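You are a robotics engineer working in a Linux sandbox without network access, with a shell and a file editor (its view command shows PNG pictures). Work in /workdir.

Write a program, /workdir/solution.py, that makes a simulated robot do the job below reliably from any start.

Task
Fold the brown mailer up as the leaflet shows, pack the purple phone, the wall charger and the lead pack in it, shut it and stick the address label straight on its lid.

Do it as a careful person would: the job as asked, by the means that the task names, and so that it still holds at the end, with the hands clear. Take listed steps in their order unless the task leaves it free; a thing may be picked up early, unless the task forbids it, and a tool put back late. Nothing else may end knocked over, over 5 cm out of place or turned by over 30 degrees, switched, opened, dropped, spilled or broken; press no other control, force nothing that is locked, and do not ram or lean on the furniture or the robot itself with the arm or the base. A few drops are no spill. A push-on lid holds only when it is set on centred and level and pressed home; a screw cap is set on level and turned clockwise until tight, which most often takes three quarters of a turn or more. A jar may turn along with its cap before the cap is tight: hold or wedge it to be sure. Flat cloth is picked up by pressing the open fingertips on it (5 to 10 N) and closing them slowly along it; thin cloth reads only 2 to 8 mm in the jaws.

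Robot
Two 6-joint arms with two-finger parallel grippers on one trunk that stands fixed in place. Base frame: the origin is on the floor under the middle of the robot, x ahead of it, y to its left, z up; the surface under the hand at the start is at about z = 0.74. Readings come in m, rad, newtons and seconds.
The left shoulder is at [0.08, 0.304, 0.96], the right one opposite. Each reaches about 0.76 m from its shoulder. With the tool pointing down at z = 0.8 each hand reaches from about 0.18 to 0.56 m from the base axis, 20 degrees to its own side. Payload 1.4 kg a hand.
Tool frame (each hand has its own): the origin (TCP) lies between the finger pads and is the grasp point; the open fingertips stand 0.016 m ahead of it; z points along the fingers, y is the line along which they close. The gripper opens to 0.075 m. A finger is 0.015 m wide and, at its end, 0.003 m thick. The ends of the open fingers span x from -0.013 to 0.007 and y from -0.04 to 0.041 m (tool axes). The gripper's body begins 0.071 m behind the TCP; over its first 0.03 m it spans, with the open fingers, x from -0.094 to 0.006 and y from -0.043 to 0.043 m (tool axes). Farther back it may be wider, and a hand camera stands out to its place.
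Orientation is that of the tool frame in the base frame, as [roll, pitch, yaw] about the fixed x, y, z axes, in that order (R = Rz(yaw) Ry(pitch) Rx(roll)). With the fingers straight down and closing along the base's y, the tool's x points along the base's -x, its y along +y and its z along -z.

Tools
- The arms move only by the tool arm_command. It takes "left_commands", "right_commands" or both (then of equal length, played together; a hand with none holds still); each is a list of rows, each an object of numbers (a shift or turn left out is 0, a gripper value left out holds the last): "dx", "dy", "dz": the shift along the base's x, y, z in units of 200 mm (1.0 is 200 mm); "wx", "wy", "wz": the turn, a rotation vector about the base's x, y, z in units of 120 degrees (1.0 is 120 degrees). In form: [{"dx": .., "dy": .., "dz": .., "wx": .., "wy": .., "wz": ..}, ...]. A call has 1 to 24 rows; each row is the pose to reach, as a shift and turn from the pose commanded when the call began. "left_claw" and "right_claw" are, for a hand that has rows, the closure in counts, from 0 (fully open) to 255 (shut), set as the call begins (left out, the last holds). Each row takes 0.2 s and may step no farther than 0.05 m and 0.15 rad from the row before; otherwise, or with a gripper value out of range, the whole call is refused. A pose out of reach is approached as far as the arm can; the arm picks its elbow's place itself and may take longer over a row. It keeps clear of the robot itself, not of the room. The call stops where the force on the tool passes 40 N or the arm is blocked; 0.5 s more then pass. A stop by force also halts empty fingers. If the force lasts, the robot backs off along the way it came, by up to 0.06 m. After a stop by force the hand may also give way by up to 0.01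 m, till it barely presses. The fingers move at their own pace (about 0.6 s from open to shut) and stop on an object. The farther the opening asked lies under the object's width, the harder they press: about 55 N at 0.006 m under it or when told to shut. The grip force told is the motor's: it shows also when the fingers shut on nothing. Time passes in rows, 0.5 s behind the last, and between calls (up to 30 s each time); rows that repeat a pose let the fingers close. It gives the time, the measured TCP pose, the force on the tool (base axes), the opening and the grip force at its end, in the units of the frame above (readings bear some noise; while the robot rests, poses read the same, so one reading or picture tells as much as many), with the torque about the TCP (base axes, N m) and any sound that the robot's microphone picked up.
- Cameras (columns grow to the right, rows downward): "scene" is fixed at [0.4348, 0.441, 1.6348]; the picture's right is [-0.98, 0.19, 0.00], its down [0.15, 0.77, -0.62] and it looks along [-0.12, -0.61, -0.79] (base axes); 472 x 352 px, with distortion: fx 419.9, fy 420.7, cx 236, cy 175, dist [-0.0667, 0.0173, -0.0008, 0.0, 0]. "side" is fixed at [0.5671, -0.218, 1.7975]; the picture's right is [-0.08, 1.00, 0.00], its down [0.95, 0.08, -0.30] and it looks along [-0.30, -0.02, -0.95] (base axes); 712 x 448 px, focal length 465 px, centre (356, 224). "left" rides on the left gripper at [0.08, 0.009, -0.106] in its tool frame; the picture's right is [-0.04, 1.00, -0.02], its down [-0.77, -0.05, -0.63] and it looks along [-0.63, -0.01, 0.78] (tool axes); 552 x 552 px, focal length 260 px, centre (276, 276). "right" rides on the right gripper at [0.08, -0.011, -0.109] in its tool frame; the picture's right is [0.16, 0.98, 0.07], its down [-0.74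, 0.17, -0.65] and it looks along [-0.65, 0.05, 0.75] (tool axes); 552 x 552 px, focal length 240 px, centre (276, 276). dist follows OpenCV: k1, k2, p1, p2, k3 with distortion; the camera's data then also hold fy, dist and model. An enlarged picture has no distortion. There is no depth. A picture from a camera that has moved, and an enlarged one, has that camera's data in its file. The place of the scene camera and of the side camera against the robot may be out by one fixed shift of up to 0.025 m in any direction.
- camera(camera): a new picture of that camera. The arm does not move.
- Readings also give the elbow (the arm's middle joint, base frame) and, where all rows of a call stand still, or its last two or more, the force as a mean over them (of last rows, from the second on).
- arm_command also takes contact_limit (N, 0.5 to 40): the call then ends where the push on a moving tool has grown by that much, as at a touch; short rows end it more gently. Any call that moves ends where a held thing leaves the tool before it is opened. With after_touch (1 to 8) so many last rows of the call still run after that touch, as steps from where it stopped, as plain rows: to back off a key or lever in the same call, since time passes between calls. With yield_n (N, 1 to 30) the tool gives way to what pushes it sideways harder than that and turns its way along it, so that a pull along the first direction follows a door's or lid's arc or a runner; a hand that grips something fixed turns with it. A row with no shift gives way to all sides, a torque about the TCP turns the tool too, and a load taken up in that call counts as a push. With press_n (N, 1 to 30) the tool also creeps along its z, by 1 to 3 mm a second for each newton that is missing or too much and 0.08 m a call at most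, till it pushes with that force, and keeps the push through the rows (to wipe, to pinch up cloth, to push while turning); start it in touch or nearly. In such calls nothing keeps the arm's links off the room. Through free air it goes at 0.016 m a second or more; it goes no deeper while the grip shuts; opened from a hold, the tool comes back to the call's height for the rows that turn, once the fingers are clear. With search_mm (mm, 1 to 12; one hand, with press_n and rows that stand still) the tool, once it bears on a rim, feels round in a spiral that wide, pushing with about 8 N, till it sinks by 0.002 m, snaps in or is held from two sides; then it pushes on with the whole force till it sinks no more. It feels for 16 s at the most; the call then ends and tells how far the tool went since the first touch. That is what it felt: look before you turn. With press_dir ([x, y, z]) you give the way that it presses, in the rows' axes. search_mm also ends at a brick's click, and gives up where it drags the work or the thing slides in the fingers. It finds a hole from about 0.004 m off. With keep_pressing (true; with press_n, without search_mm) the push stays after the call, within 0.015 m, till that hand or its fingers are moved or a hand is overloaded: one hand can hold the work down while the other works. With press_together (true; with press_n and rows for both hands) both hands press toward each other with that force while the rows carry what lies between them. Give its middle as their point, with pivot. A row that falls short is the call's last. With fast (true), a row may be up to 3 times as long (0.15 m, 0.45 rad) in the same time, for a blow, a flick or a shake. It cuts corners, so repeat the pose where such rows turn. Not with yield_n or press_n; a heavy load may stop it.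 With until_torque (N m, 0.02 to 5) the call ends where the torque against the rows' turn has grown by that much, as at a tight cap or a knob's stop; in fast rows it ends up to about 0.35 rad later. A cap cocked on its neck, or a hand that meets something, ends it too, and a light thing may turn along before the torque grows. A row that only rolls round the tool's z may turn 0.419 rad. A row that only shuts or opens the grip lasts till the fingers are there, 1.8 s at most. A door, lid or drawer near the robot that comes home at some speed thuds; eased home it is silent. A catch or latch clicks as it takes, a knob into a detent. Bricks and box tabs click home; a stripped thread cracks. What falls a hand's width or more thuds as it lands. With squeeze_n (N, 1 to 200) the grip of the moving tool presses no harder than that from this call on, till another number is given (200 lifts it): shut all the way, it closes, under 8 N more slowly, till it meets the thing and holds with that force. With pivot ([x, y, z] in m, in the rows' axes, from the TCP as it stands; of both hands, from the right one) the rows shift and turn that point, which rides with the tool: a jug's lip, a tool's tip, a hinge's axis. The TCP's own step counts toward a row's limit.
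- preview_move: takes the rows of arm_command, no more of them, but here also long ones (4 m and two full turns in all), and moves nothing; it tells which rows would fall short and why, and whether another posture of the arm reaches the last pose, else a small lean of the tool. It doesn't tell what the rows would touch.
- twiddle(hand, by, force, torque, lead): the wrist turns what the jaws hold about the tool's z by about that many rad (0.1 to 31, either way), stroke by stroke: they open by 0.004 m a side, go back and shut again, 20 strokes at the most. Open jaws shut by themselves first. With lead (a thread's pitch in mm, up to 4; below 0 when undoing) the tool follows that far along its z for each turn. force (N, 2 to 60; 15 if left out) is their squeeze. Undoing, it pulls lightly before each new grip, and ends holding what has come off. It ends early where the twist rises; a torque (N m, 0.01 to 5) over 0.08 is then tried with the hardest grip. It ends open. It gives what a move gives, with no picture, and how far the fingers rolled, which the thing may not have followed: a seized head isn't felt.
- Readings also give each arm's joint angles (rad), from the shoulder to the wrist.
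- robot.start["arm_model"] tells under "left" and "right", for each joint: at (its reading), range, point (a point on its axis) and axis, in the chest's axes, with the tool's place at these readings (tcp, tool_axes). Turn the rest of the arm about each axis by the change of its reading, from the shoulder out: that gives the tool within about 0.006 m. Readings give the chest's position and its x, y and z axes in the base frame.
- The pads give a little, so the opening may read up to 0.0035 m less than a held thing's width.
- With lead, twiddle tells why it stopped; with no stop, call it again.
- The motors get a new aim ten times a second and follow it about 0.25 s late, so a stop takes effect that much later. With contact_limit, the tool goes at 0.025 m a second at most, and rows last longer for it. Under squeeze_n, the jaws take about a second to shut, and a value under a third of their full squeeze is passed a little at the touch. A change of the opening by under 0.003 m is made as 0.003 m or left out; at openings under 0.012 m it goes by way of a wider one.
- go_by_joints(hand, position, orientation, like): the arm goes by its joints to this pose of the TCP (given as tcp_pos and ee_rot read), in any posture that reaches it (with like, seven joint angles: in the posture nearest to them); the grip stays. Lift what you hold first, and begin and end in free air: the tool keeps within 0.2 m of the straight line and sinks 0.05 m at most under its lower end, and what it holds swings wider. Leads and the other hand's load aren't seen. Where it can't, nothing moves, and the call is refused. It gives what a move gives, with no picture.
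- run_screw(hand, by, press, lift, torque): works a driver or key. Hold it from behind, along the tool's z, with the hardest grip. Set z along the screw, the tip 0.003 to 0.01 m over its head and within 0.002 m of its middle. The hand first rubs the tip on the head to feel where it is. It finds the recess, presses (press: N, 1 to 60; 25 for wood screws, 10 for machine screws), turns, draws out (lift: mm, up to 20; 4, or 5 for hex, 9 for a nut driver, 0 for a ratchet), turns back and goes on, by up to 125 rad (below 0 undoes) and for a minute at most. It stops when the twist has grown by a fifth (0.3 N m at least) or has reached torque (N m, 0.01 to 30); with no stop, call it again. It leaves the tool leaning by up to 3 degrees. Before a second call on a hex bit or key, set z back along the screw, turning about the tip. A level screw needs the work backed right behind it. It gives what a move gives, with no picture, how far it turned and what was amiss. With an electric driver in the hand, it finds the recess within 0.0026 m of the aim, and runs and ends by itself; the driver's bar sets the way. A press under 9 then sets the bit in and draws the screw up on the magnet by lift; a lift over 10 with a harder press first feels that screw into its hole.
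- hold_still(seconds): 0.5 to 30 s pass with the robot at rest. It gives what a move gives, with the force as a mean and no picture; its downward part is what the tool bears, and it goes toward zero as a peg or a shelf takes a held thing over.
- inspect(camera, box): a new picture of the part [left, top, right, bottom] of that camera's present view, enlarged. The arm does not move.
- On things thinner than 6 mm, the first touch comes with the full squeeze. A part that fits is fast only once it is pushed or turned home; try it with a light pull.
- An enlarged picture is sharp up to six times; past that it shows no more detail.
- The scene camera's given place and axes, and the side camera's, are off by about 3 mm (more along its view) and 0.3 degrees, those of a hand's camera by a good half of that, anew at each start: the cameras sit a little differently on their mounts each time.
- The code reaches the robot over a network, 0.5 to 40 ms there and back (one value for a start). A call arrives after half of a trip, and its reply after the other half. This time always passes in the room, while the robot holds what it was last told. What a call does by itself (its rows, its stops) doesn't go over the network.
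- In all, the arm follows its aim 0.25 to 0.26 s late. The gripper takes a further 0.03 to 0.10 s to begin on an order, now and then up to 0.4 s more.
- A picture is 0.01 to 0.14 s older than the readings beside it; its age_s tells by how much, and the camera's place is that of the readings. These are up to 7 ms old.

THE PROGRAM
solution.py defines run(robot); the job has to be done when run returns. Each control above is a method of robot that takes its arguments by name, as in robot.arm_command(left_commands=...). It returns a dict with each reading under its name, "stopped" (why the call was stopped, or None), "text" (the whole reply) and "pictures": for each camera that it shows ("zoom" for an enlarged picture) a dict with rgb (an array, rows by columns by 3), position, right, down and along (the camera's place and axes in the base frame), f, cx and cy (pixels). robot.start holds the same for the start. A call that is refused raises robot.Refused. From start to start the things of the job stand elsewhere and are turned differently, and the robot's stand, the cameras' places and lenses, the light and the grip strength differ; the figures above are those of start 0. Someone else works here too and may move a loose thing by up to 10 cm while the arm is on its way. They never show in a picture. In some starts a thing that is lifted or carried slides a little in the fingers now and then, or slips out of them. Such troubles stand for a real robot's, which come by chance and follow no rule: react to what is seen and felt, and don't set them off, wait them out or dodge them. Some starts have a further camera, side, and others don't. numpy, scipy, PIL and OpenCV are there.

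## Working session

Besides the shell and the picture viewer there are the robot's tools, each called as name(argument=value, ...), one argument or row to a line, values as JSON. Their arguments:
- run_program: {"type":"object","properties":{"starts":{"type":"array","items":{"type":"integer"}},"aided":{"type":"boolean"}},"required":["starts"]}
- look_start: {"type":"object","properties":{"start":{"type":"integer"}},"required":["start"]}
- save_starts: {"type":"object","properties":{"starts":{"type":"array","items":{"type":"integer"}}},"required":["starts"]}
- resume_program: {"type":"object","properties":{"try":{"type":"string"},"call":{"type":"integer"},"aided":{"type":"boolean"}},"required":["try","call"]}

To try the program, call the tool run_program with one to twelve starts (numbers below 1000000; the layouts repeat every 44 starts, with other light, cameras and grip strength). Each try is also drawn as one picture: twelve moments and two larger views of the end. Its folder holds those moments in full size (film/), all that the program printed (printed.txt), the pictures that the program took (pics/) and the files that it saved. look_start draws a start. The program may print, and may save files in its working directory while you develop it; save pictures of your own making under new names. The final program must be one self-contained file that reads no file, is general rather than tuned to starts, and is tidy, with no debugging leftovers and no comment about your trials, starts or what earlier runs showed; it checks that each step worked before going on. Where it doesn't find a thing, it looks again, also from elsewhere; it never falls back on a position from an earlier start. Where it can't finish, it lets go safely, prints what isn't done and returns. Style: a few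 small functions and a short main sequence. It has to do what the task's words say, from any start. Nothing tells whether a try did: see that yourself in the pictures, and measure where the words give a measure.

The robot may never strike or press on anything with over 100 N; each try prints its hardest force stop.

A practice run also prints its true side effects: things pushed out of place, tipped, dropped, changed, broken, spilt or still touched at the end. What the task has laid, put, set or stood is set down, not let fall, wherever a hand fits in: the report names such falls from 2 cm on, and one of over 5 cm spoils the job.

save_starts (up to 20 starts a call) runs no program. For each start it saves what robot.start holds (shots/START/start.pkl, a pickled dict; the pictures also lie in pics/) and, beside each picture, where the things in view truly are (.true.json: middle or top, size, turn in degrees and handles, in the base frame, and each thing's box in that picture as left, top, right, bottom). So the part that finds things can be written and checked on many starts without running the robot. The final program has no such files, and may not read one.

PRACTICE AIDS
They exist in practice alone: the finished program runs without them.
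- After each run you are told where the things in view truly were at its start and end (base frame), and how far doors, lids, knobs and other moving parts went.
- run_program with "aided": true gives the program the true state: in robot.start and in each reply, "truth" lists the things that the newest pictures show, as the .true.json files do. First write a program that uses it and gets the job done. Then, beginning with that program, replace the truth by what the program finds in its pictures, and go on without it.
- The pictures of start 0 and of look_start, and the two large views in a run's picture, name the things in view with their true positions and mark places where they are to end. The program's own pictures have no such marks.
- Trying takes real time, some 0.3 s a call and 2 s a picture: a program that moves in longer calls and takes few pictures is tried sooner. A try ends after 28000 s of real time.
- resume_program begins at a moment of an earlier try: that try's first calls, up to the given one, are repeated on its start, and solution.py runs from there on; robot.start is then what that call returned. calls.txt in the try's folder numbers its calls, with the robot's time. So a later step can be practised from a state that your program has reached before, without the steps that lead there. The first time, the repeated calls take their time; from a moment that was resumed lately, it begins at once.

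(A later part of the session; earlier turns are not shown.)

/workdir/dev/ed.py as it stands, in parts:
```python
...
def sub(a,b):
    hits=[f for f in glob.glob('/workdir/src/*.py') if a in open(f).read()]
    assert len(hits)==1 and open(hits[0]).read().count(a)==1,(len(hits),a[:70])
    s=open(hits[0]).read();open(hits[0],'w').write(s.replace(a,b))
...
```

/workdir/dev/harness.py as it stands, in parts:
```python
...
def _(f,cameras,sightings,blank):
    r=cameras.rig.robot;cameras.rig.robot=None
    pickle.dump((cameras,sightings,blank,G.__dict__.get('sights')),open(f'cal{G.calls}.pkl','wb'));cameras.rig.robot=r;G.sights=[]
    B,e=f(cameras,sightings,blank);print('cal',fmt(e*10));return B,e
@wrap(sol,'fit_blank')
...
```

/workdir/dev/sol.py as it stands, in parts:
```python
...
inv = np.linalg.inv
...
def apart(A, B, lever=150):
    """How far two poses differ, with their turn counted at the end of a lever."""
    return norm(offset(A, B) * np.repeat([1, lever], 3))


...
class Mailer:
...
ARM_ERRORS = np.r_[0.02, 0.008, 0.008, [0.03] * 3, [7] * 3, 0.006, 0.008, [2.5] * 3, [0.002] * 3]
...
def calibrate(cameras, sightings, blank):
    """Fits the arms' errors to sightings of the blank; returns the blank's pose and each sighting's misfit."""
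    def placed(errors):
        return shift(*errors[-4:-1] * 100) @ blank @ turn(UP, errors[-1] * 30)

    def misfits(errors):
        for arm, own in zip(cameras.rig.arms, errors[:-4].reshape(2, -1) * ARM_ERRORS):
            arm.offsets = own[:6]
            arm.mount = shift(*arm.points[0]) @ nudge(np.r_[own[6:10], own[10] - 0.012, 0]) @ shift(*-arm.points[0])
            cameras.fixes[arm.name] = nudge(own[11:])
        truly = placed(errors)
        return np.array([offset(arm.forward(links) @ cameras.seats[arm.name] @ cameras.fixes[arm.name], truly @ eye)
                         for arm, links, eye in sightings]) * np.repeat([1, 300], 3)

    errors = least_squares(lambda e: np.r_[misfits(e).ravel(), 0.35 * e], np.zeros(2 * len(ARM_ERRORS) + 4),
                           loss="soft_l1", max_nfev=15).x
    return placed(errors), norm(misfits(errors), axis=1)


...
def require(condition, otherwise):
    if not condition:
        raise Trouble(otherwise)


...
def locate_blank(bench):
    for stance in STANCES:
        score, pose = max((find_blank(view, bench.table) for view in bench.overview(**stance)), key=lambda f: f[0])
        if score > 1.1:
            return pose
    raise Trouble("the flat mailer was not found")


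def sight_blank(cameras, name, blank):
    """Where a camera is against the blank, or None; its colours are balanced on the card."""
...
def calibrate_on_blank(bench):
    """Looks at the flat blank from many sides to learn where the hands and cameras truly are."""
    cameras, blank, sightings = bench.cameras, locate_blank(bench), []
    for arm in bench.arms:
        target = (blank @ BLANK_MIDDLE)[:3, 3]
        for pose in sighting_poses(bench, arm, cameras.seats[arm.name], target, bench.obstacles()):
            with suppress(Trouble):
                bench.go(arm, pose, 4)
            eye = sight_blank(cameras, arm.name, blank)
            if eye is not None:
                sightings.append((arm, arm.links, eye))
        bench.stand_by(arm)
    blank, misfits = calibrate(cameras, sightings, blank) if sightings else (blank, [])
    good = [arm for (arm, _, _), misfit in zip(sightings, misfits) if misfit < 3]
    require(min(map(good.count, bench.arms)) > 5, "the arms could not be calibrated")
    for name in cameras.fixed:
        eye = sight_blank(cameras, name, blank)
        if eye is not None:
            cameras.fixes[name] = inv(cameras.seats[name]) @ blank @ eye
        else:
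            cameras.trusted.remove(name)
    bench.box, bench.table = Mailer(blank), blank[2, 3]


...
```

```bash
cd /workdir && cat src/90_things.py src/91_walls.py
```

```text
# ---------------------------------------------------------------- moving the things to pack

HOVER = shift(z=35)
UPRIGHT, ANY_LEAN = (0, 10, 20), (0, -10, 10, -20, 20, 30, 38)


def azimuth(v):
    return np.degrees(np.arctan2(v[1], v[0]))


def reaches(bench, arm, pose, least, things=None):
    return all(bench.ease(arm, rise @ pose, 75, 0, things) > least for rise in (HOVER, np.eye(4)))


def grasps(bench, name, leans):
    """Ways to take a thing: the arm, its lean, and the thing's pose once the fingers have squared it."""
    ways, things = {}, cKDTree(bench.standing())
    for angle, lean, arm in product((0, 180, 18, -18, 162, 198), leans, bench.arms):
        pose = bench.items[name] @ turn(UP, angle)
        if (arm, lean) not in ways and reaches(bench, arm, pose @ grasp(lean), 2, things):
            ways[arm, lean] = arm, lean, pose
    return list(ways.values())


def has_stayed(bench, name):
    """Looks at a thing from close by; if it is gone from there, seeks it anew."""
    before = bench.items[name]
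    views = bench.cameras.views(block(before, 340, 340, 0))
    if not spot_item(bench, views, name, before, (340, 340), 2):
        find_items(bench)
    bench.items[name] = min((bench.items[name] @ turn(UP, a) for a in (0, 180)), key=lambda pose: apart(before, pose))
    return apart(before, bench.items[name], 40) < 8


def carry(bench, name, arm, lean, pose, place, rise=HOVER):
    """Takes a thing and sets it down at a place; returns whether it got there."""
    (colour, length, width, _), angle = ITEMS[name], inv(bench.items[name]) @ pose
    bench.stand_by(bench.arm(-arm.side), **ASIDE)
    bench.go(arm, HOVER @ pose @ grasp(lean), 75)
    if not has_stayed(bench, name):
        return False
    source = bench.items.pop(name) @ angle @ grasp(lean)
    bench.move({arm: [source]})
    bench.grip(0, arm, settle=8, squeeze_n=9)
    arm.load, arm.source = np.insert(block(inv(grasp(lean)), length - 16, width - 16, 0, step=32), 3, 9, 1), source
    bench.move({arm: [HOVER @ source]}, settle=0)
    if arm.gap > width - 10:
        bench.go(arm, rise @ place @ grasp(lean))
    if arm.gap > width - 10:
        bench.move({arm: [shift(z=6) @ place @ grasp(lean), (place @ grasp(lean), down(2))]})
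    arrived, arm.load, arm.source = arm.gap > width - 10, NO_LOAD, None
    bench.grip(arm.gap + 14, arm, squeeze_n=200)
    bench.move({arm: [rise @ arm.goal]}, settle=2)
    bench.items[name], face = place, block(place, length, width, 0, step=4)
    if arrived and from_above([bench.cameras.look(arm.name)], colour, face).mean() > 0.2:
        return True
    find_items(bench)
    return False


def rake(bench, name):
    """Pulls a thing that is too far to take toward an arm, with the fingertips on top of it."""
    def stroke(arm, veer):
        top = bench.items[name][:3, 3] + 10 * UP
        way = rot(rad(veer) * UP) @ unit((arm.points[0] - top) * (1, 1, 0))
        return [shift(*far * way) @ fingertip(arm, top) for far in (8, 100)]

    def merit(way):
        return min(10, *(bench.ease(way[0], pose, 0, 4, things=others) for pose in stroke(*way))) - abs(way[1]) / 10

    others = cKDTree(np.vstack([bench.standing(), *bench.item_points(but=name)]))
    arm, veer = max(product(bench.arms, (0, 20, -20, 40, -40)), key=merit)
    bench.stand_by(bench.arm(-arm.side), **ASIDE)
    bench.go(arm, HOVER @ stroke(arm, veer)[0], 0)
    if has_stayed(bench, name):
        start, end = stroke(arm, veer)
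        bench.move({arm: [shift(z=6) @ start, (start, down(4)), (end, down(4)), end, HOVER @ end]}, speed=40)
        bench.items[name] = shift(*offset(start, end)[:3]) @ bench.items[name]
        has_stayed(bench, name)


def free_places(bench, name, needed):
    """Places on the mat for a thing, the roomiest and nearest first."""
    outline = block(np.eye(4), *ITEMS[name][1:3], 0, step=20)
    spots = cells_about(bench.mat @ shift(z=8), *MAT, 14).reshape(-1, 3)
    taken = cKDTree(np.vstack([needed, bench.fixtures.data, *bench.item_points(but=name)]))
    turns = [turn(UP, yaw(bench.mat) + angle) for angle in range(0, 360, 30)]
    places = np.array([shift(*spot) @ turns for spot in spots[taken.query(spots)[0] > 25]]).reshape(-1, 4, 4)
    points = np.array([apply(place, outline) for place in places])
    room = np.minimum(taken.query(points, distance_upper_bound=30)[0], bench.inside_mat(points) + 18).min(1)
    ways = norm(places[:, :3, 3] - bench.items[name][:3, 3], axis=1)
    return [places[i] for i in np.argsort(ways / 50 - np.minimum(room, 30)) if room[i] > 12]


def middle_places(bench, name):
    """Places at which a thing can pass from one hand to the other."""
    places = [shift(x, 0, bench.table + 9) @ turn(UP, angle) for x in (370, 310, 430) for angle in (90, -90)]
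    return [place for place in places
            if all(distance(block(place, *ITEMS[name][1:]), other).min() > 20 for other in bench.item_points(but=name))]


def in_the_way(bench, name, needed):
    return distance(block(bench.items[name], *ITEMS[name][1:]), needed).min() < 9


def park(bench, name, needed, leans=()):
    """Gets a thing clear of the points that the work needs, and to where it can be taken with one of the leans."""
    for _ in range(8):
        if not in_the_way(bench, name, needed) and (not leans or grasps(bench, name, leans)):
            return
        ways = grasps(bench, name, ANY_LEAN)
        if not ways:
            rake(bench, name)
            continue
        move = next(((arm, lean, pose, place) for place in free_places(bench, name, needed) + middle_places(bench, name)
                     for arm, lean, pose in ways if reaches(bench, arm, place @ grasp(lean), 6)
                     and (not leans or any(reaches(bench, arm, place @ grasp(later), 10) for later in leans))), None)
        require(move, f"there is no room to put the {name} aside")
        carry(bench, name, *move)
    raise Trouble(f"the {name} could not be put aside")


def pack(bench):
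    """Stacks the things in the middle of the mailer."""
    def is_inside(name):
        return (np.abs(apply(inv(bench.box.pose), bench.items[name][:3, 3])[:2]) < (75, 45)).all()

    for name in [name for name in ITEMS if name not in bench.packed]:
        for _ in range(5):
            if not is_inside(name):
                park(bench, name, block(bench.box.pose @ shift(y=30), 300, 290, 0), UPRIGHT)
                bench.measure()
                height = 2 + sum(ITEMS[other][3] for other in bench.packed)
                arm, lean, pose = grasps(bench, name, UPRIGHT)[0]
                carry(bench, name, arm, lean, pose, bench.box.pose @ in_box(arm.side, height + 8), shift(z=90 - height))
        require(is_inside(name), f"the {name} is not packed")
        bench.packed.append(name)
        del bench.items[name]


# ---------------------------------------------------------------- sliding the flat blank

HANDLES = np.vstack([grid(np.linspace(-190, 190, 7), (-30, 30), [0]).reshape(-1, 3),
                     grid((-60, 60), (-90, 90, 150, 200, 250), [0]).reshape(-1, 3)])


def fingertip(arm, point):
    """Shut fingers on a point, leaning toward the shoulder as far as the reach needs."""
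    way = arm.points[0] - point
    return hand(point, azimuth(way) + 90 * arm.side, np.clip((norm(way[:2]) - 380) / 5, 0, 50), azimuth(way))


def slide_route(bench, goal):
    """Poses of the blank on its way to a goal; it is turned where there is room for that."""
    def through(*stops):
        return [between(a, b, t) @ inv(BLANK_MIDDLE) for a, b in zip(stops, stops[1:])
                for t in np.linspace(0, 1, int(apart(a, b) / 35) + 2)[1:]]

    def merit(route):
        points = np.vstack([apply(pose, BLANK[::6]) for pose in route])
        return min(bench.fixtures.query(points, distance_upper_bound=20)[0].min(), 20) - len(route) / 2

    start, end = bench.box.pose @ BLANK_MIDDLE, goal @ BLANK_MIDDLE
    places = grid(range(290, 460, 30), range(-180, 181, 40), [bench.table]).reshape(-1, 3)
    detours = [through(start, frame(start[:3, :3], place), frame(end[:3, :3], place), end)
               for place in places[bench.inside_mat(places) > 110]]
    return [bench.box.pose] + max([through(start, end)] + detours, key=merit)


def slide_along(bench, route):
    """Presses both hands on the blank and takes it as far along a route as they can."""
    def count(arm, track):
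        fine = (bench.inside_mat(point) > 10 and bench.ease(arm, fingertip(arm, point), 0, 7) > 5 for point in track)
        return next((i for i, good in enumerate(fine) if not good), len(track))

    tracks = np.stack([apply(pose, HANDLES) for pose in route], 1)
    gaps = tracks[:, None, :, 1] - tracks[:, :, 1]
    counts = np.minimum.outer(*([count(arm, track) for track in tracks] for arm in bench.arms))
    counts = np.minimum(counts, np.cumprod(gaps > 200, 2).sum(2))
    balance = norm((HANDLES[:, None] + HANDLES) / 2 - (0, 50, 0), axis=2) + np.abs(gaps[..., 0] - 270)
    pair = np.unravel_index((counts - balance / 1000).argmax(), counts.shape)
    require(counts[pair] > 1, "the hands cannot slide the blank")
    poses = {arm: [fingertip(arm, point) for point in tracks[i, :counts[pair]]] for arm, i in zip(bench.arms, pair)}
    for arm in bench.arms:
        bench.go(arm, HOVER @ poses[arm][0], 1)
    bench.measure()
    if apart(bench.box.pose, route[0]) < 15:
        bench.move({arm: [shift(z=6) @ poses[arm][0], (poses[arm][0], down(7))] for arm in poses}, 50)
        bench.move({arm: [(b, down(7) + 2 * unit(offset(a, b)[:3])) for a, b in zip(stops, stops[1:])]
                    for arm, stops in poses.items()}, 50)
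        bench.move({arm: [(shift(*offset(arm.pose, arm.goal)[:2]) @ arm.goal, down(7))] for arm in poses}, 40)
        bench.move({arm: [arm.pose, HOVER @ arm.pose] for arm in poses})
        bench.box.pose = route[counts[pair] - 1]
        bench.measure()


def bring_blank(bench):
    """Clears the way, then slides the blank to where its front wall is lifted."""
    goal, later = bench.spots["front lift"], work_area(bench)
    for attempt in range(10):
        route = slide_route(bench, goal)
        needed = np.vstack([later] + [apply(pose, BLANK[::3]) for pose in route])
        for name in sorted(bench.items, key=lambda name: bench.items[name][0, 3]):
            park(bench, name, needed)
        here, there = (min(margins(bench, pose, *stages()["front lift"])) for pose in (bench.box.pose, goal))
        if apart(bench.box.pose, goal) < 45 and here > min(there, 8) - 2 * attempt:
            return
        slide_along(bench, route)
    raise Trouble("the blank could not be brought in front of the arms")


# ---------------------------------------------------------------- front and back wall

def lift_front_edge(bench, tilt):
    """Wedges the front wall between the fingertips, crease to edge, and rolls it up off the table."""
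    arm = bench.right
    bench.stand_by(bench.left)
    bench.approach({arm: edge_grip(40)}, 75)
    start = bench.box.angle("front")
    bench.work({arm: [edge_grip(8, tilt)]})
    bench.work({arm: [edge_grip(2, tilt), (edge_grip(0, tilt), down(15))]}, speed=20)
    first, last = (64, 60.7) if start < 4 else [58 * cos(start)] * 2
    bench.grip(first, arm)
    bench.work({arm: [(edge_grip(-1, tilt + 3), down(15))]}, speed=25, settle=0)
    bench.work({arm: [(edge_grip(-1, a), down(15)) for a in (9, 20, 30, 43)]}, speed=40, settle=14, gap=last)
    bench.grip(75, arm)
    bench.work({arm: [(edge_grip(-1, 30), down(8)), (edge_grip(-1, 15), down(8)), edge_grip(2), edge_grip(40)]})
    bench.measure(front=start + 15)


def crease_front_wall(bench):
    """Pushes the lifted wall upright while the left hand pins the base, then folds it far over, for it springs back."""
    left, arm = bench.arms
    bench.approach({arm: edge_grip(65), left: dab(-1, -55, 0, 50)}, 70)
    start = bench.box.angle("front")
    bench.grip(1, left)
    bench.work({left: [dab(-1, -55, 0, 10), (dab(-1, -55, 0, 3), down(9))]}, speed=50)
    bench.work({arm: [shift(z=40) @ edge_push(start, 70, 12), edge_push(start, 70, 12)]})
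    bench.work({arm: [(edge_push(angle, 70), 2 * Y_AXIS) for angle in np.linspace(start, 85, 6)]}, speed=30)
    for gap in (50, 30, 14, 0):
        bench.work({arm: [shift(z=4) @ edge_push(88, gap)]}, settle=0, gap=gap)
    bench.work({left: [dab(-1, -55, 0, 10), dab(-1, -75, 0, 70)]})
    bench.stand_by(left)
    bench.measure(front=90)
    require(bench.box.angle("front") > 60, "the front wall did not come up")
    bench.box.pose = bench.spots["front crease"]
    bench.work({arm: [(front_twist(a), down(7)) for a in (105, 125, 145)]})
    flattened = shift(z=-3) @ turned_like(front_twist(145), front_twist(163))
    bench.work({arm: [(flattened, down(9))]}, settle=2, gap=7)
    bench.move({arm: [(arm.goal, arm.force * UP)]}, settle=16)
    bench.work({arm: [(front_twist(145), down(6))]})
    bench.grip(0, arm)
    bench.work({arm: [(front_twist(125), down(4)), (front_twist(110), down(4)), front_twist(90)]})
    bench.release(arm)
    bench.measure(front=86)


def raise_front_wall(bench):
    for tilt in (-1.2, -1.2, -2, -0.6, -1.6, -0.2, -2.7, -1.2, -1.2):
        if bench.box.angle("front") < 28:
            bring_blank(bench)
            lift_front_edge(bench, tilt)
    require(bench.box.angle("front") > 20, "the front wall could not be lifted")
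    if bench.box.angle("front") < 70:
        crease_front_wall(bench)
    require(bench.box.angle("front") >= 70, "the front wall does not stand")


def steer(bench, spot, *arms):
    """Slides the mailer to a spot with the hands that hold it."""
    for _ in range(2):
        if apart(bench.box.pose, bench.spots[spot]) > 12:
            motion = bench.spots[spot] @ inv(bench.box.pose)
            bench.move({arm: [shift(z=3) @ arm.goal, shift(z=3) @ motion @ arm.goal, (motion @ arm.goal, down(1.2))]
                        for arm in arms}, 50, settle=2)
            bench.box.pose = bench.spots[spot]
            bench.measure()


def hold(bench, side, spot):
    """One hand pinches the front wall, takes the mailer to a spot and keeps it down there."""
    arm = bench.arm(side)
    if bench.holder is not arm:
        if bench.holder:
            bench.release(bench.holder)
        wall = front_hold(side, bench.box.angle("front"))
        bench.approach({arm: wall @ back(55)}, 40)
        bench.work({arm: [wall]})
        bench.grip(0, arm)
        bench.holder = arm
    bench.box.pose = bench.spots[spot]
    bench.work({arm: [front_hold(side)]}, speed=50, settle=2)
    bench.work({arm: [(front_hold(side), down(12))]})
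    bench.measure(front=87)


def raise_back_wall(bench):
    """Tips the blank up by its front wall, so that the left hand can take the back wall by its ear."""
    left, right = bench.arms
    if bench.box.angle("back") >= 68:
        return
    hold(bench, 1, "back lift")
    held = inv(bench.box.pose) @ right.goal
    ear = tipped(13) @ ear_hold(-1, 0, 20, -8)
    bench.go(left, bench.box.pose @ ear @ back(60), 60)
    bench.work({right: [tipped(4) @ held, tipped(13) @ held]})
    bench.work({left: [ear]})
    bench.grip(0, left)
    stops = ((10, 30, 25, 5), (5, 60, 18, 22), (0, 90, 0, 30))
    bench.work({right: [tipped(stop[0]) @ held for stop in stops],
                left: [(tipped(stop[0]) @ ear_hold(-1, *stop[1:]), down(4)) for stop in stops]}, speed=70)
    bench.release(right)
    bench.work({right: [shift(150, -30, 80) @ held]}, speed=150)
    bench.measure(back=88)
    require(bench.box.angle("back") > 60, "the back wall did not come up")
    bench.box.pose = bench.spots["back crease"]
    bench.work({left: [(ear_hold(-1, *stop), down(8)) for stop in ((110, -5), (135, -18), (153, -30))]}, settle=18)
    bench.work({left: [(ear_hold(-1, 135, -20), down(7)), (ear_hold(-1, 110, -15), down(4)), ear_hold(-1, 86, -12)]})
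    bench.measure(-1, back=85, back_ear=-12, wing=-10)
    steer(bench, "handing over", left)
    bench.release(left)
    bench.measure()
    require(bench.box.angle("back") >= 68, "the back wall does not stand")


# ---------------------------------------------------------------- ears and side walls

def fold_ear(bench, side, panel):
    arm = bench.arm(side)
    there, away = ear_sweep(side, 1 if panel == "back_ear" else -1)
    for _ in range(3):
        if bench.box.angle(panel, side) >= 73:
            return
        bench.go(arm, bench.box.pose @ there[0], 1)
        bench.work({arm: there}, settle=18)
        bench.work({arm: away})
        bench.measure(side, **{panel: 85})
    require(bench.box.angle(panel, side) >= 73, f"a {arm.name} ear does not stay in")


def lean_lid_back(bench):
    """Gets the lid's wings out of the side wall's way."""
    if bench.box.angle("back") + bench.box.angle("lid") > 80:
        bench.go(bench.right, bench.box.pose @ lid_push(30), 1)
        bench.work({bench.right: [lid_push(angle) for angle in (0, -20, -38)]}, settle=8)
        bench.work({bench.right: [lid_push(10)]})
        bench.measure(lid=-17)


def raise_side_wall(bench, side, pivot):
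    """Tilts the mailer to get the fingers under its side flap, stands that up and bends its upper half inward."""
    arm, holder = bench.arm(side), bench.holder
    held = inv(bench.box.pose) @ holder.goal
    bench.go(arm, bench.box.pose @ roller(side, (250, -5, 60), 55), 1)
    bench.work({holder: [turn(Y_AXIS, -6.5 * side, (-pivot * side, 0, 0)) @ held]})
    bench.work({arm: [roller(side, (240, -5, 25), 55), roller(side, (195, -5, 14), 55)]})
    bench.work({holder: [(fold("front", -5) @ held, down(12))]})
    bench.work({arm: [under_flap(side, 28, 9, 5, 52), under_flap(side, 50, 7, 5, 35)]})
    bench.work({arm: [under_flap(side, 68, 6, 2, 28, 66), under_flap(side, 88, 8, 2, 25, 66)]}, speed=120, gap=66)
    bench.work({holder: [(fold("front", 4) @ held, down(12))],
                arm: [(under_flap(side, 90, *stop, 66), down(force))
                      for force, stop in enumerate([(14, 2, 22), (28, 1, 15), (38, 0, 8)])]})
    bench.measure(side, outer=90, top=35, inner=35)
    require(bench.box.angle("outer", side) > 70, f"the {arm.name} side wall did not come up")


def hold_back_wall_upright(bench):
    """A leaning back wall would lift its ear into the way of the left inner wall."""
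    right = bench.right
    steer(bench, "left roll", *bench.arms)
    bench.release(right)
    ear = ear_hold(1, bench.box.angle("back"), bench.box.angle("back_ear"), 34)
    bench.approach({right: ear @ back(50)}, 50)
    bench.work({right: [ear]})
    bench.grip(0, right)
    twist = 92
    for _ in range(3):
        upright = turned_like(ear_hold(1, twist, 0, 34), ear_hold(1, 90, 0, 34))
        bench.work({right: [(upright, down(5))]}, speed=30, settle=3)
        bench.measure(back=89)
        if 86 < bench.box.angle("back") < 92:
            break
        twist += np.clip(89 - bench.box.angle("back"), -6, 6)


def roll_in(bench, side):
    """Squeezes the inner wall down against the outer one, and presses on them till the tabs click into the base."""
    arm, clicks = bench.arm(side), bench.clicks
    for point, gap, lean, force, slant in (((72, 2, 46), 50, 0, 2, 37), ((77, 4, 37), 35, -3, 2, 39),
                                           ((80, 4, 25), 29, -5, 1.5, 41), ((86, 0, 23), 17, -5, 0, 41),
                                           ((89, 0, 25), 8, -2, 0, 41)):
        bench.work({arm: [(roller(side, point, lean, 0, slant), down(force))]}, speed=30, settle=3, gap=gap)
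    bench.release(arm, retreat=0)
    bench.work({arm: [roller(side, (88, 0, 90), 0)]})
    bench.measure(side, back=88, outer=(90, 50), top=(90, 30), inner=(90, 68))
    for force in (8, 14):
        if bench.clicks < clicks + 2:
            bench.work({arm: [roller(side, (88.4, 0, 72), 0)]}, settle=3, gap=1)
            bench.work({arm: [(roller(side, (88.4, 0, 65), 0), down(force))]}, speed=20, settle=2)
            bench.work({arm: [roller(side, (88.4, 0, 90), 0)]})
    require(bench.clicks > clicks, f"the {arm.name} side wall did not click in")
    bench.box.latched.append(side)


def fold_left_side(bench):
    if -1 not in bench.box.latched:
        hold(bench, 1, "left side")
        fold_ear(bench, -1, "back_ear")
        fold_ear(bench, -1, "front_ear")
        raise_side_wall(bench, -1, 219)
        hold_back_wall_upright(bench)
        roll_in(bench, -1)
        bench.release(bench.right)


def fold_right_side(bench):
    if 1 not in bench.box.latched:
        hold(bench, -1, "right side")
        lean_lid_back(bench)
        fold_ear(bench, 1, "back_ear")
        fold_ear(bench, 1, "front_ear")
        raise_side_wall(bench, 1, 92)
        roll_in(bench, 1)
    bench.stand_by(bench.right)
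    hold(bench, -1, "packing")
    bench.release(bench.left)
```

```bash
cd /workdir && cat src/92_lid.py src/93_main.py
```

```text
# ---------------------------------------------------------------- the lid

def both(bench, pose, *stops):
    """The same route, mirrored, for both hands."""
    return {arm: [pose(arm.side, *stop) for stop in stops] for arm in bench.arms}


def close_gently(bench, *arms):
    """Shuts fingers on a flap bit by bit, so that the packed things are not shaken."""
    for gap in (30, 20, 13, 6, 0):
        bench.grip(gap, *arms, settle=0)


def twist_wings(bench):
    """Pinches both wings, takes the mailer to its last spot by them, and folds them half way."""
    box = bench.box
    ends = {arm: wing_hold(arm.side, box.lid(), max(box.angle("wing", arm.side), 22)) for arm in bench.arms}
    holds = {arm: turned_like(ends[arm], wing_hold(arm.side, box.lid(), box.angle("wing", arm.side))) for arm in bench.arms}
    bench.approach({arm: pose @ back(50) for arm, pose in holds.items()}, 55)
    bench.work({arm: [holds[arm], ends[arm]] for arm in bench.arms}, speed=50)
    close_gently(bench, *bench.arms)
    box.pose = bench.spots["lid"]
    bench.work(both(bench, wing_hold, (-20, 22), (-20, 45), (-20, 65), (-20, 89)), settle=12)
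    bench.work(both(bench, wing_hold, (-18, 70), (-18, 50)))
    bench.release(*bench.arms, retreat=40)
    bench.measure(lid=-18, wing=47)


def squeeze_wings(bench):
    """Pushes both wings inward and squeezes them nearly onto the lid, so that they spring back square."""
    bench.approach({arm: wing_fork(arm.side, -17, 165, 60, -55, 56) for arm in bench.arms}, 56)
    bench.work(both(bench, wing_fork, (-17, 145, 22, -76, 56)))
    for gap, force, stops in ((56, 1.3, [(-17, 120, 22, -76), (-15, 100, 30, -76), (-14, 80, 36, -70)]),
                              (56, 1.6, [(-14, 77, 36, -35), (-12, 74, 35, -8)]), (34, 1.6, [(-12, 65, 31, -6)]),
                              (26, 1, [(-12, 57, 24, -5)]), (13, 0, [(-12, 52, 14, -5)])):
        bench.work({arm: [(wing_fork(arm.side, *stop, gap), -arm.side * force * X_AXIS) for stop in stops]
                    for arm in bench.arms}, speed=40, settle=2 if force else 15, gap=gap)
    bench.work(both(bench, wing_fork, (-12, 70, 36, -10, 56), (-12, 120, 36, -15, 56)), speed=40, gap=56)
    bench.measure(wing=87)


def fold_wings(bench):
    def least():
        return min(bench.box.angle("wing", side) for side in (1, -1))

    for _ in range(4):
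        if bench.box.angle("lid") > 60 or least() >= 86:
            return
        (twist_wings if least() < 38 else squeeze_wings)(bench)
    require(least() >= 83, "the lid's wings do not stay folded")


def fold_tuck(bench):
    """Creases the tuck flap, and by it brings the lid forward."""
    arm, box = bench.right, bench.box
    if box.angle("lid") > 0 and box.angle("tuck") > 40:
        return
    bent = tuck_hold(box.lid(), max(box.angle("tuck"), 8 - box.lid()))
    flap = turned_like(bent, tuck_hold(box.lid(), box.angle("tuck")))
    bench.approach({bench.left: backstop(85, -150, 75), arm: flap @ back(50)}, 55)
    bench.work({arm: [flap, bent]}, speed=50)
    close_gently(bench, arm)
    bench.work({arm: [(tuck_hold(-24, 65), down(3)), (tuck_hold(-30, 105), down(3))]}, settle=10)
    bench.work({arm: [(tuck_hold(*stop), down(3)) for stop in ((-15, 80), (5, 58), (25, 50))]}, settle=10)
    bench.work({arm: [tuck_hold(10, 55)]})
    bench.release(arm, retreat=45)
    bench.measure(lid=10, tuck=55)
    require(box.angle("lid") > 0 and box.angle("tuck") > 40, "the tuck flap is not folded")


def tuck_in(bench):
    """Steers the tuck flap in behind the front wall while the left hand backs the mailer."""
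    left, right = bench.arms
    start = bench.box.lid() + 4
    corner = tuck_fork(start, 64)
    bench.go(left, bench.box.pose @ backstop(85, -130, 75), 1)
    bench.approach({right: corner @ back(35)}, 42)
    bench.work({right: [corner, (tuck_fork(max(start, 25), 70), down(1.5)), (tuck_fork(42, 80), down(1.5))]}, speed=40)
    bench.measure(lid=42, tuck=75)
    bench.work({left: [backstop(80), backstop(63)]})
    for lid, tuck, force, weight in ((48, 100, 1, 0), (54, 116, 1.5, 0), (69, 114, 1.5, 1.5)):
        bench.work({left: [(backstop(61), -force * Y_AXIS)], right: [(tuck_fork(lid, tuck), force * Y_AXIS + down(weight))]},
                   speed=30, settle=2)
    bench.work({left: [backstop(63)], right: [(tuck_fork(72, 100, 14), down(1.5))]}, speed=30, settle=12)
    bench.work({left: [backstop(80), backstop(85, -90, 75)],
                right: [shift(z=z) @ tuck_fork(72, 100, 16) for z in (20, 70)]})
    bench.measure(lid=(72, 40), tuck=(100, 62))


def shut_lid(bench):
    box, right = bench.box, bench.right
    for force in (3, 3, 6, 6, 8):
        if box.lid() < 57 or box.lid() + box.angle("tuck") < 155:
            tuck_in(bench)
        elif box.lid() < 86:
            bench.approach({right: dab(1, 0, -35, 135)}, 1)
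            bench.work({right: [dab(1, 0, -40, 85), (dab(1, 0, -40, 63), down(force))]}, speed=40, settle=3)
            bench.work({right: [dab(1, 0, -40, 135)]})
            bench.measure(lid=(90, 55), tuck=(90, 55))
    require(box.lid() >= 84, "the lid is not shut")


# ---------------------------------------------------------------- the label

def spot_label(bench, about, size, afar):
    """The score and pose of the label, given about where it should be."""
    views = bench.cameras.views(block(about, size, size, 0), afar)
    return find_label(views, cells_about(about, size, size, 1.5), range(-40, 41))


def take_label(bench):
    """Pinches the label's overhanging end and lifts it off the feeder; returns how the hand is turned against it."""
    def route(way):
        return [bench.label @ label_hold(*way, y, z) for y, z in ((-45, 15), (-25, 2), (0, 2), (0, 50), (-15, 90))]

    arm, card = bench.right, cKDTree(bench.box.points())
    ways = [(*way, elevation) for elevation in (35, 45)
            for way in ((0, 0), (20, 0), (-20, 0), (20, 180), (40, 0), (40, 180), (-40, 0), (52, 0), (52, 180))]
    for _ in range(3):
        way = max(ways, key=lambda way: min(8, *(bench.ease(arm, pose, 28, things=card) for pose in route(way))))
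        bench.go(arm, route(way)[0], 28)
        before, (score, label) = bench.label, spot_label(bench, bench.label, 300, afar=False)
        require(score > 1, "the label is not on the feeder")
        bench.label = label
        if apart(before, label, 40) < 10:
            break
    stops = route(way)
    bench.move({arm: stops[1:3]}, speed=40, settle=2)
    bench.grip(0, arm)
    arm.load, arm.source = np.insert(block(inv(label_hold(*way[:2], 0)), 50, 75, 0, step=25), 3, 8, 1), stops[2]
    bench.move({arm: stops[3:]}, speed=40)
    return way[:2]


def lay_label(bench, way):
    """The right hand lowers the label onto the lid, far end first, and lets go once the left one has dabbed it down."""
    left, right = bench.arms
    stops = [label_hold(*way, *stop) for stop in ((32, 15, 74), (32, 15, 39), (30, 6, 24), (30, 1, 10))]
    bench.approach({right: LABEL_PLACE @ stops[0]}, None)
    expected, right.load, right.source = right.pose @ inv(label_hold(*way, 0)), NO_LOAD, None
    score, seen = spot_label(bench, expected, 150, afar=True)
    require(score > 0.5 or spot_label(bench, bench.label, 300, afar=True)[0] < 1, "the label stayed on the feeder")
    place = LABEL_PLACE @ inv(seen) @ expected if score > 0.5 and apart(expected, seen, 70) > 8 else LABEL_PLACE
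    bench.labelled = True
    bench.work({right: [place @ stop for stop in stops]}, speed=40)
    bench.go(left, bench.box.pose @ dab(-1, 10, 25, 100), 1)
    bench.work({left: [dab(-1, 30, 25, 72), (dab(-1, 30, 25, 63), down(5))]}, speed=40, settle=4)
    bench.grip(12, right)
    clear = shift(0, -31, 4) @ place @ stops[-1]
    bench.work({right: [clear]}, speed=30)
    bench.work({right: [shift(90, 0, 46) @ clear], left: [dab(-1, 30, 25, 80)]})


def stick_label(bench):
    if not bench.labelled:
        bench.stand_by(bench.left, **ASIDE)
        lay_label(bench, take_label(bench))
    bench.stand_by(bench.right)
    bench.approach({bench.left: dab(-1, 30, 10, 90)}, 1)
    for x, y in ((30, -5), (15, -30), (45, -30), (45, 30), (15, 30)):
        bench.work({bench.left: [dab(-1, x, y, 80), (dab(-1, x, y, 63), down(4))]}, speed=50, settle=2)
        bench.work({bench.left: [dab(-1, x, y, 80)]}, settle=0)
    bench.stand_by(**ASIDE)
    bench.measure()
    score, label = spot_label(bench, bench.box.pose @ LABEL_PLACE, 220, afar=True)
    require(score > 0.4 and apart(bench.box.pose @ LABEL_PLACE, label, 100) < 25, "the label is not straight on the lid")


# ---------------------------------------------------------------- the job

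JOB = {"finding the things": (calibrate_on_blank, map_room, find_items, plan_spots),
       "folding the mailer": (raise_front_wall, raise_back_wall, fold_left_side, fold_right_side),
       "packing it": (pack,),
       "shutting it": (fold_wings, fold_tuck, shut_lid),
       "sticking the label on": (stick_label,)}


def put_back(bench, arm):
    """Returns what a hand carries to where it was taken from."""
    if arm.source is not None:
        source, arm.source = arm.source, None
        bench.go(arm, HOVER @ source)
        bench.move({arm: [source]}, speed=40)
    arm.load = NO_LOAD


def let_go(bench):
    """Gets both hands empty and clear, as far as that can be done."""
    for action, arm in product((put_back, Bench.release, Bench.stand_by), bench.arms):
        try:
            action(bench, arm)
        except (Trouble, bench.robot.Refused) as trouble:
            print(f"While letting go: {trouble}")


def take_stock(bench):
    """Sees anew how things stand."""
    if bench.spots:
        bench.measure()
        find_items(bench)


def achieve(bench, steps):
    """Runs steps, which skip what is done already, and begins them again after a trouble."""
    for attempt in range(4):
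        try:
            for step in (take_stock,) * (attempt > 0) + steps:
                step(bench)
            return True
        except (Trouble, bench.robot.Refused) as trouble:
            print(f"Trouble: {trouble}")
            let_go(bench)
    return False


def run(robot):
    bench, undone = Bench(robot), list(JOB)
    while undone and achieve(bench, JOB[undone[0]]):
        undone.pop(0)
    print("Not done: " + ", ".join(undone) if undone else "Done.")
```

```bash
cd /workdir && ./py <<'E'
from ed import *
sub('''    errors = least_squares(lambda e: np.r_[misfits(e).ravel(), 0.35 * e], np.zeros(2 * len(ARM_ERRORS) + 4),
                           loss="soft_l1", max_nfev=15).x
''','''    errors = np.zeros(2 * len(ARM_ERRORS) + 4)
    for loss in ("linear", "soft_l1"):
        errors = least_squares(lambda e: np.r_[misfits(e).ravel(), 0.35 * e], errors, loss=loss, max_nfev=25).x
''')
sub('''    cameras, blank, sightings = bench.cameras, locate_blank(bench), []
''','''    cameras, blank, sightings = bench.cameras, locate_blank(bench), []
    before = {name: sight_blank(cameras, name, blank) for name in cameras.fixed}
''')
sub('''    for name in cameras.fixed:
        eye = sight_blank(cameras, name, blank)
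        if eye is not None:
            cameras.fixes[name] = inv(cameras.seats[name]) @ blank @ eye
        else:
            cameras.trusted.remove(name)
''','''    cameras.trusted = list(cameras.carriers)
    for name in cameras.fixed:
        eye = sight_blank(cameras, name, blank)
        if eye is not None:
            require(before[name] is None or apart(inv(before[name]), inv(eye)) < 12, "the mailer has been moved")
            cameras.fixes[name] = inv(cameras.seats[name]) @ blank @ eye
            cameras.trusted.append(name)
''')
E
./build; sed -i "s/B,e=f(cameras,sightings,blank);print('cal',fmt(e\*10));return B,e/return f(cameras,sightings,blank)/" dev/harness.py; ./last 54 255 420 092
```

```text
#255 raise_back21 [343 78 -83 t3] B=87 lbe=-4 lw=-1 |l g1/53 f1 -1 1 p-126 58 29
#259 raise_back22 LOOK25 [341 78 -83 t3] : e2 1 0 q0.53 ~
#260 steer5 [312 56 -79 t2] |l g1/53 f0 1 0 p-126 62 30
#264 steer8 LOOK26 [312 56 -79 t2] : e1 1 1 q0.77 ~
#265 raise_back24 [312 57 -79 t2] |l g1/53 f0 0 0 p-125 61 29
#266 raise_back24 [312 57 -79] B=80 |l g30/0 f0 0 0 p-124 61 34
#267 raise_back24 |l g30/0 f2 -1 -2 p-168 74 59
#271 raise_back25 LOOK27 [312 57 -79] : e0 -0 1 q0.75 ~
== #267 raise_back_wall t403 [312 57 -79] 
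#276 hold7 LOOK28 [312 57 -79] : e0 0 1 q0.78 ~
#277 hold8 |r g39/0 f-1 0 -1 p61 -61 44
#278 hold9 |r g1/53 f0 0 0 p59 -59 45
#279 hold12 [389 80 -90] |r g1/53 f-1 0 -1 p57 -58 45
#280 hold13 |r g1/53 f0 0 -11 p60 -60 42
#284 hold14 LOOK29 [389 80 -90] : e-1 1 0 q0.68 ~
#285 fold_ear6 go [389 80 -91] |l g0/40 f-1 0 0 p-170 91 47
#287 fold_ear7 B=70 lbe=146 |l g0/40 f0 0 0 p-54 33 20
#288 fold_ear8 lbe=84 |l g0/40 f0 0 0 p-120 16 85
#292 fold_ear9 LOOK30 [389 80 -91] : e-1 1 1 lbe+5 li-4 q0.72 ~
#295 fold_ear7 lfe=152 |l g0/40 f1 0 -1 p-57 -34 27
#296 fold_ear8 lfe=87 |l g0/40 f1 0 0 p-121 -20 82
#300 fold_ear9 LOOK31 [389 80 -91] : e-0 1 1 lfe-4 lbe+5 ro+4 li-5 q0.70 ~
#302 raise_side5 [391 76 -91 t7] |r g1/53 f-1 0 0 p62 -57 42
#303 raise_side6 [391 77 -91 t7] |l g0/40 f1 1 -1 p-201 -9 -5
#304 raise_side7 [384 73 -91] lo=8 lt=5 li=5 |r g1/53 f-8 4 -22 p59 -60 42
#305 raise_side8 [384 74 -91] lo=46 lt=8 li=7 |l g0/40 f0 0 -1 p-164 0 84
#306 raise_side9 lfe=89 lbe=88 lo=87 |l g66/0 f-1 0 0 p-122 -2 92
#307 raise_side10 [386 78 -91] F=92 lbe=97 lo=90 lt=54 li=20 |r g1/53 f-2 1 -13 p59 -55 43|l g66/0 f-1 1 -3 p-82 -5 73
#311 raise_side13 LOOK32 [386 78 -91] : e-1 2 1 lfe-4 lbe-9 lt-13 li+17 q0.75 ~
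#312 steer5 [425 98 -86] lbe=94 |l g66/0 f0 0 -2 p-87 -6 74|r g1/53 f0 0 -2 p58 -54 45
#316 steer8 LOOK33 [425 98 -86] : e-1 2 1 lt-14 li+14 q0.84 ~
#317 hold_back_4 |r g1/53 f-1 0 -1 p58 -55 45
#318 hold_back_4 F=87 |r g30/0 f0 0 0 p59 -55 46
#319 hold_back_4 |r g30/0 f0 0 0 p95 -51 77
TROUBLE in fold_left_side 319 Trouble: the right hand is 16 mm short of its goal
#320 let_go4 [428 96 -87] li=16 |l g66/0 f0 0 -1 p-90 -5 78
#321 let_go4 [430 95 -88] lbe=87 lo=83 lt=51 |l g30/0 f0 0 -1 p-89 -6 80
#322 let_go4 [430 56 -80] lbe=84 lo=58 lt=31 li=8 |l g30/0 f-1 -1 1 p-135 -20 115
#323 let_go4 lfe=87 |r g30/0 f0 0 1 p48 -61 77
#324 let_go4 |r g30/0 f-1 0 0 p49 -62 77
#325 let_go4 |r g30/0 f-1 0 -1 p87 -60 110
#327 let_go4 go lo=49 |r g21/0 f0 0 1 p275 -191 276
#331 take_stock3 LOOK34 [430 56 -80] : e0 1 1 lbe+12 lo+44 lt+11 li+110 q0.67 ~
#335 ITEM36 phone 0.54 e2 -0 1
#335 ITEM37 lead 0.59 e-3 -1 2
#335 ITEM38 charg 0.66 e-10 -0 -3
== #327 raise_front_wall t485 [430 56 -80] 
== #327 raise_back_wall t485 [430 56 -80] 
#340 hold7 LOOK39 [430 56 -80] : e0 1 1 q0.71 ~lbe97 lo90 lt44 li117
NEAR 341 fold_left/hold8 -13
#341 hold8 |r g39/0 f-2 0 1 p66 -51 52
NEAR 342 fold_left/hold9 -4
#342 hold9 [440 58 -81] F=84 |r g1/53 f-2 0 1 p67 -60 50
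NEAR 343 fold_left/hold12 2
#343 hold12 [410 100 -90 t5] |r g1/53 f2 -2 1 p71 -62 45
#344 hold13 [409 96 -90 t2] |r g1/53 f3 -3 -7 p71 -65 46
#348 hold14 LOOK40 [409 96 -90 t2] : e-1 0 1 q0.59 ~lo101 lt44 li115
#350 raise_side5 [396 85 -91 t6] rt=3 |r g1/53 f-1 -1 0 p72 -58 44
#351 raise_side6 [395 85 -91 t6] |l g0/41 f-2 -1 1 p-205 3 -1
#352 raise_side7 [394 91 -90] |r g1/53 f-4 2 -18 p69 -65 48
#353 raise_side8 |l g0/40 f0 0 -1 p-160 9 87
#354 raise_side9 lo=74 |l g66/0 f0 1 -1 p-122 10 92
#355 raise_side10 F=90 lfe=90 lbe=94 lo=89 lt=54 li=23 |r g1/53 f-3 1 -15 p68 -56 50|l g66/0 f-1 0 -2 p-84 8 72
#359 raise_side13 LOOK41 [394 91 -90] : e-1 2 0 lbe-9 lt-14 li+14 q0.69 ~
#360 steer5 [420 98 -86] li=20 |l g66/0 f0 1 -3 p-86 8 74|r g1/53 f-1 0 -4 p66 -55 52
#364 steer8 LOOK42 [420 98 -86] : e-1 2 0 lbe-11 lt-13 li+13 q0.85 ~
#365 hold_back_4 |r g1/53 f-1 0 -1 p66 -55 52
#366 hold_back_4 F=87 |r g30/0 f0 0 0 p66 -55 53
#367 hold_back_4 |r g30/0 f-1 0 -1 p104 -49 84
TROUBLE in fold_left_side 367 Trouble: the right hand is 8 mm short of its goal
#368 let_go4 |l g66/0 f0 0 0 p-87 8 73
#369 let_go4 lbe=86 lo=81 lt=59 |l g30/0 f0 0 0 p-85 10 74
#370 let_go4 [422 53 -80] lfe=87 lo=49 lt=31 li=10 |l g30/0 f0 0 0 p-138 -5 114
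#371 let_go4 |r g30/0 f-1 0 -1 p55 -57 83
#372 let_go4 |r g30/0 f0 0 1 p55 -55 84
#373 let_go4 |r g30/0 f0 -1 1 p93 -57 113
#379 take_stock3 LOOK43 [422 53 -80] : e-2 7 0 T+6 lbe-4 lo+47 lt+11 li+100 q0.53 ~rw6
#383 ITEM45 phone 0.55 e2 -0 1
#383 ITEM46 lead 0.58 e-3 -1 2
#383 ITEM47 charg 0.67 e-10 -0 -3
== #375 raise_front_wall t543 [422 53 -80] 
#388 hold7 LOOK48 [422 53 -80] : e-1 1 1 q0.69 ~lbe79 lo90 lt46 li111
NEAR 389 raise_bac/hold8 -11
#389 hold8 |r g40/0 f-3 0 0 p68 -53 51
NEAR 390 raise_bac/hold9 -4
#390 hold9 [430 54 -82] |r g1/53 f-3 0 0 p69 -58 50
NEAR 391 raise_bac/hold12 0
#391 hold12 [359 83 -90 t5] F=82 |r g1/53 f2 -2 1 p73 -62 44
#392 hold13 [358 81 -90 t2] |r g1/53 f5 -3 -6 p74 -64 46
#396 hold14 LOOK49 [358 81 -90 t2] : e-0 -1 1 q0.58 ~lo93 lt45 li109
#398 raise_back9 [346 67 -92 t14] ri=4 |r g1/54 f1 -1 2 p80 -52 45
#399 raise_back10 [345 67 -92 t15] |l g60/0 f-1 0 1 p-122 110 31
#400 raise_back11 |l g0/40 f0 0 0 p-122 111 31
#401 raise_back13 [339 75 -90 t2] F=88 |r g1/53 f-3 2 -4 p71 -57 49|l g0/41 f0 0 1 p-127 65 17
#402 raise_back15 [339 74 -90] |r g1/53 f-2 0 -2 p70 -57 50
#403 raise_back15 [340 73 -91] |r g30/0 f0 0 0 p69 -56 53
#404 raise_back15 ri=1 |r g30/0 f-1 0 -1 p107 -52 86
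#405 raise_back16 |r g30/0 f1 0 2 p220 -80 125
#409 raise_back17 LOOK50 [340 73 -91] : e-0 0 1 lo+45 lt+14 li+98 q0.70 ~
#411 raise_back20 [329 64 -83] |l g0/41 f3 2 -5 p-143 5 0
#412 raise_back21 [390 68 -93 t75] B=75 |l g0/41 f0 -1 1 p-138 -11 -19
#416 raise_back22 LOOK51 [390 68 -93 t75] : e-169 -3 11 F+25 B-42 lfe-76 lbe-98 lw-19 lo-89 lt+14 li-14 q0.16 ~T112 rbe4 rw26 ro35
TROUBLE in raise_back_wall 412 Trouble: the mailer was lost from sight
#417 let_go4 |l g0/41 f0 0 0 p-138 -12 -17
#418 let_go4 |l g30/0 f0 0 0 p-137 -11 -18
#419 let_go4 |l g30/0 f1 -1 -1 p-182 -11 7
#420 let_go4 |r g30/0 f2 0 2 p219 -128 71
```

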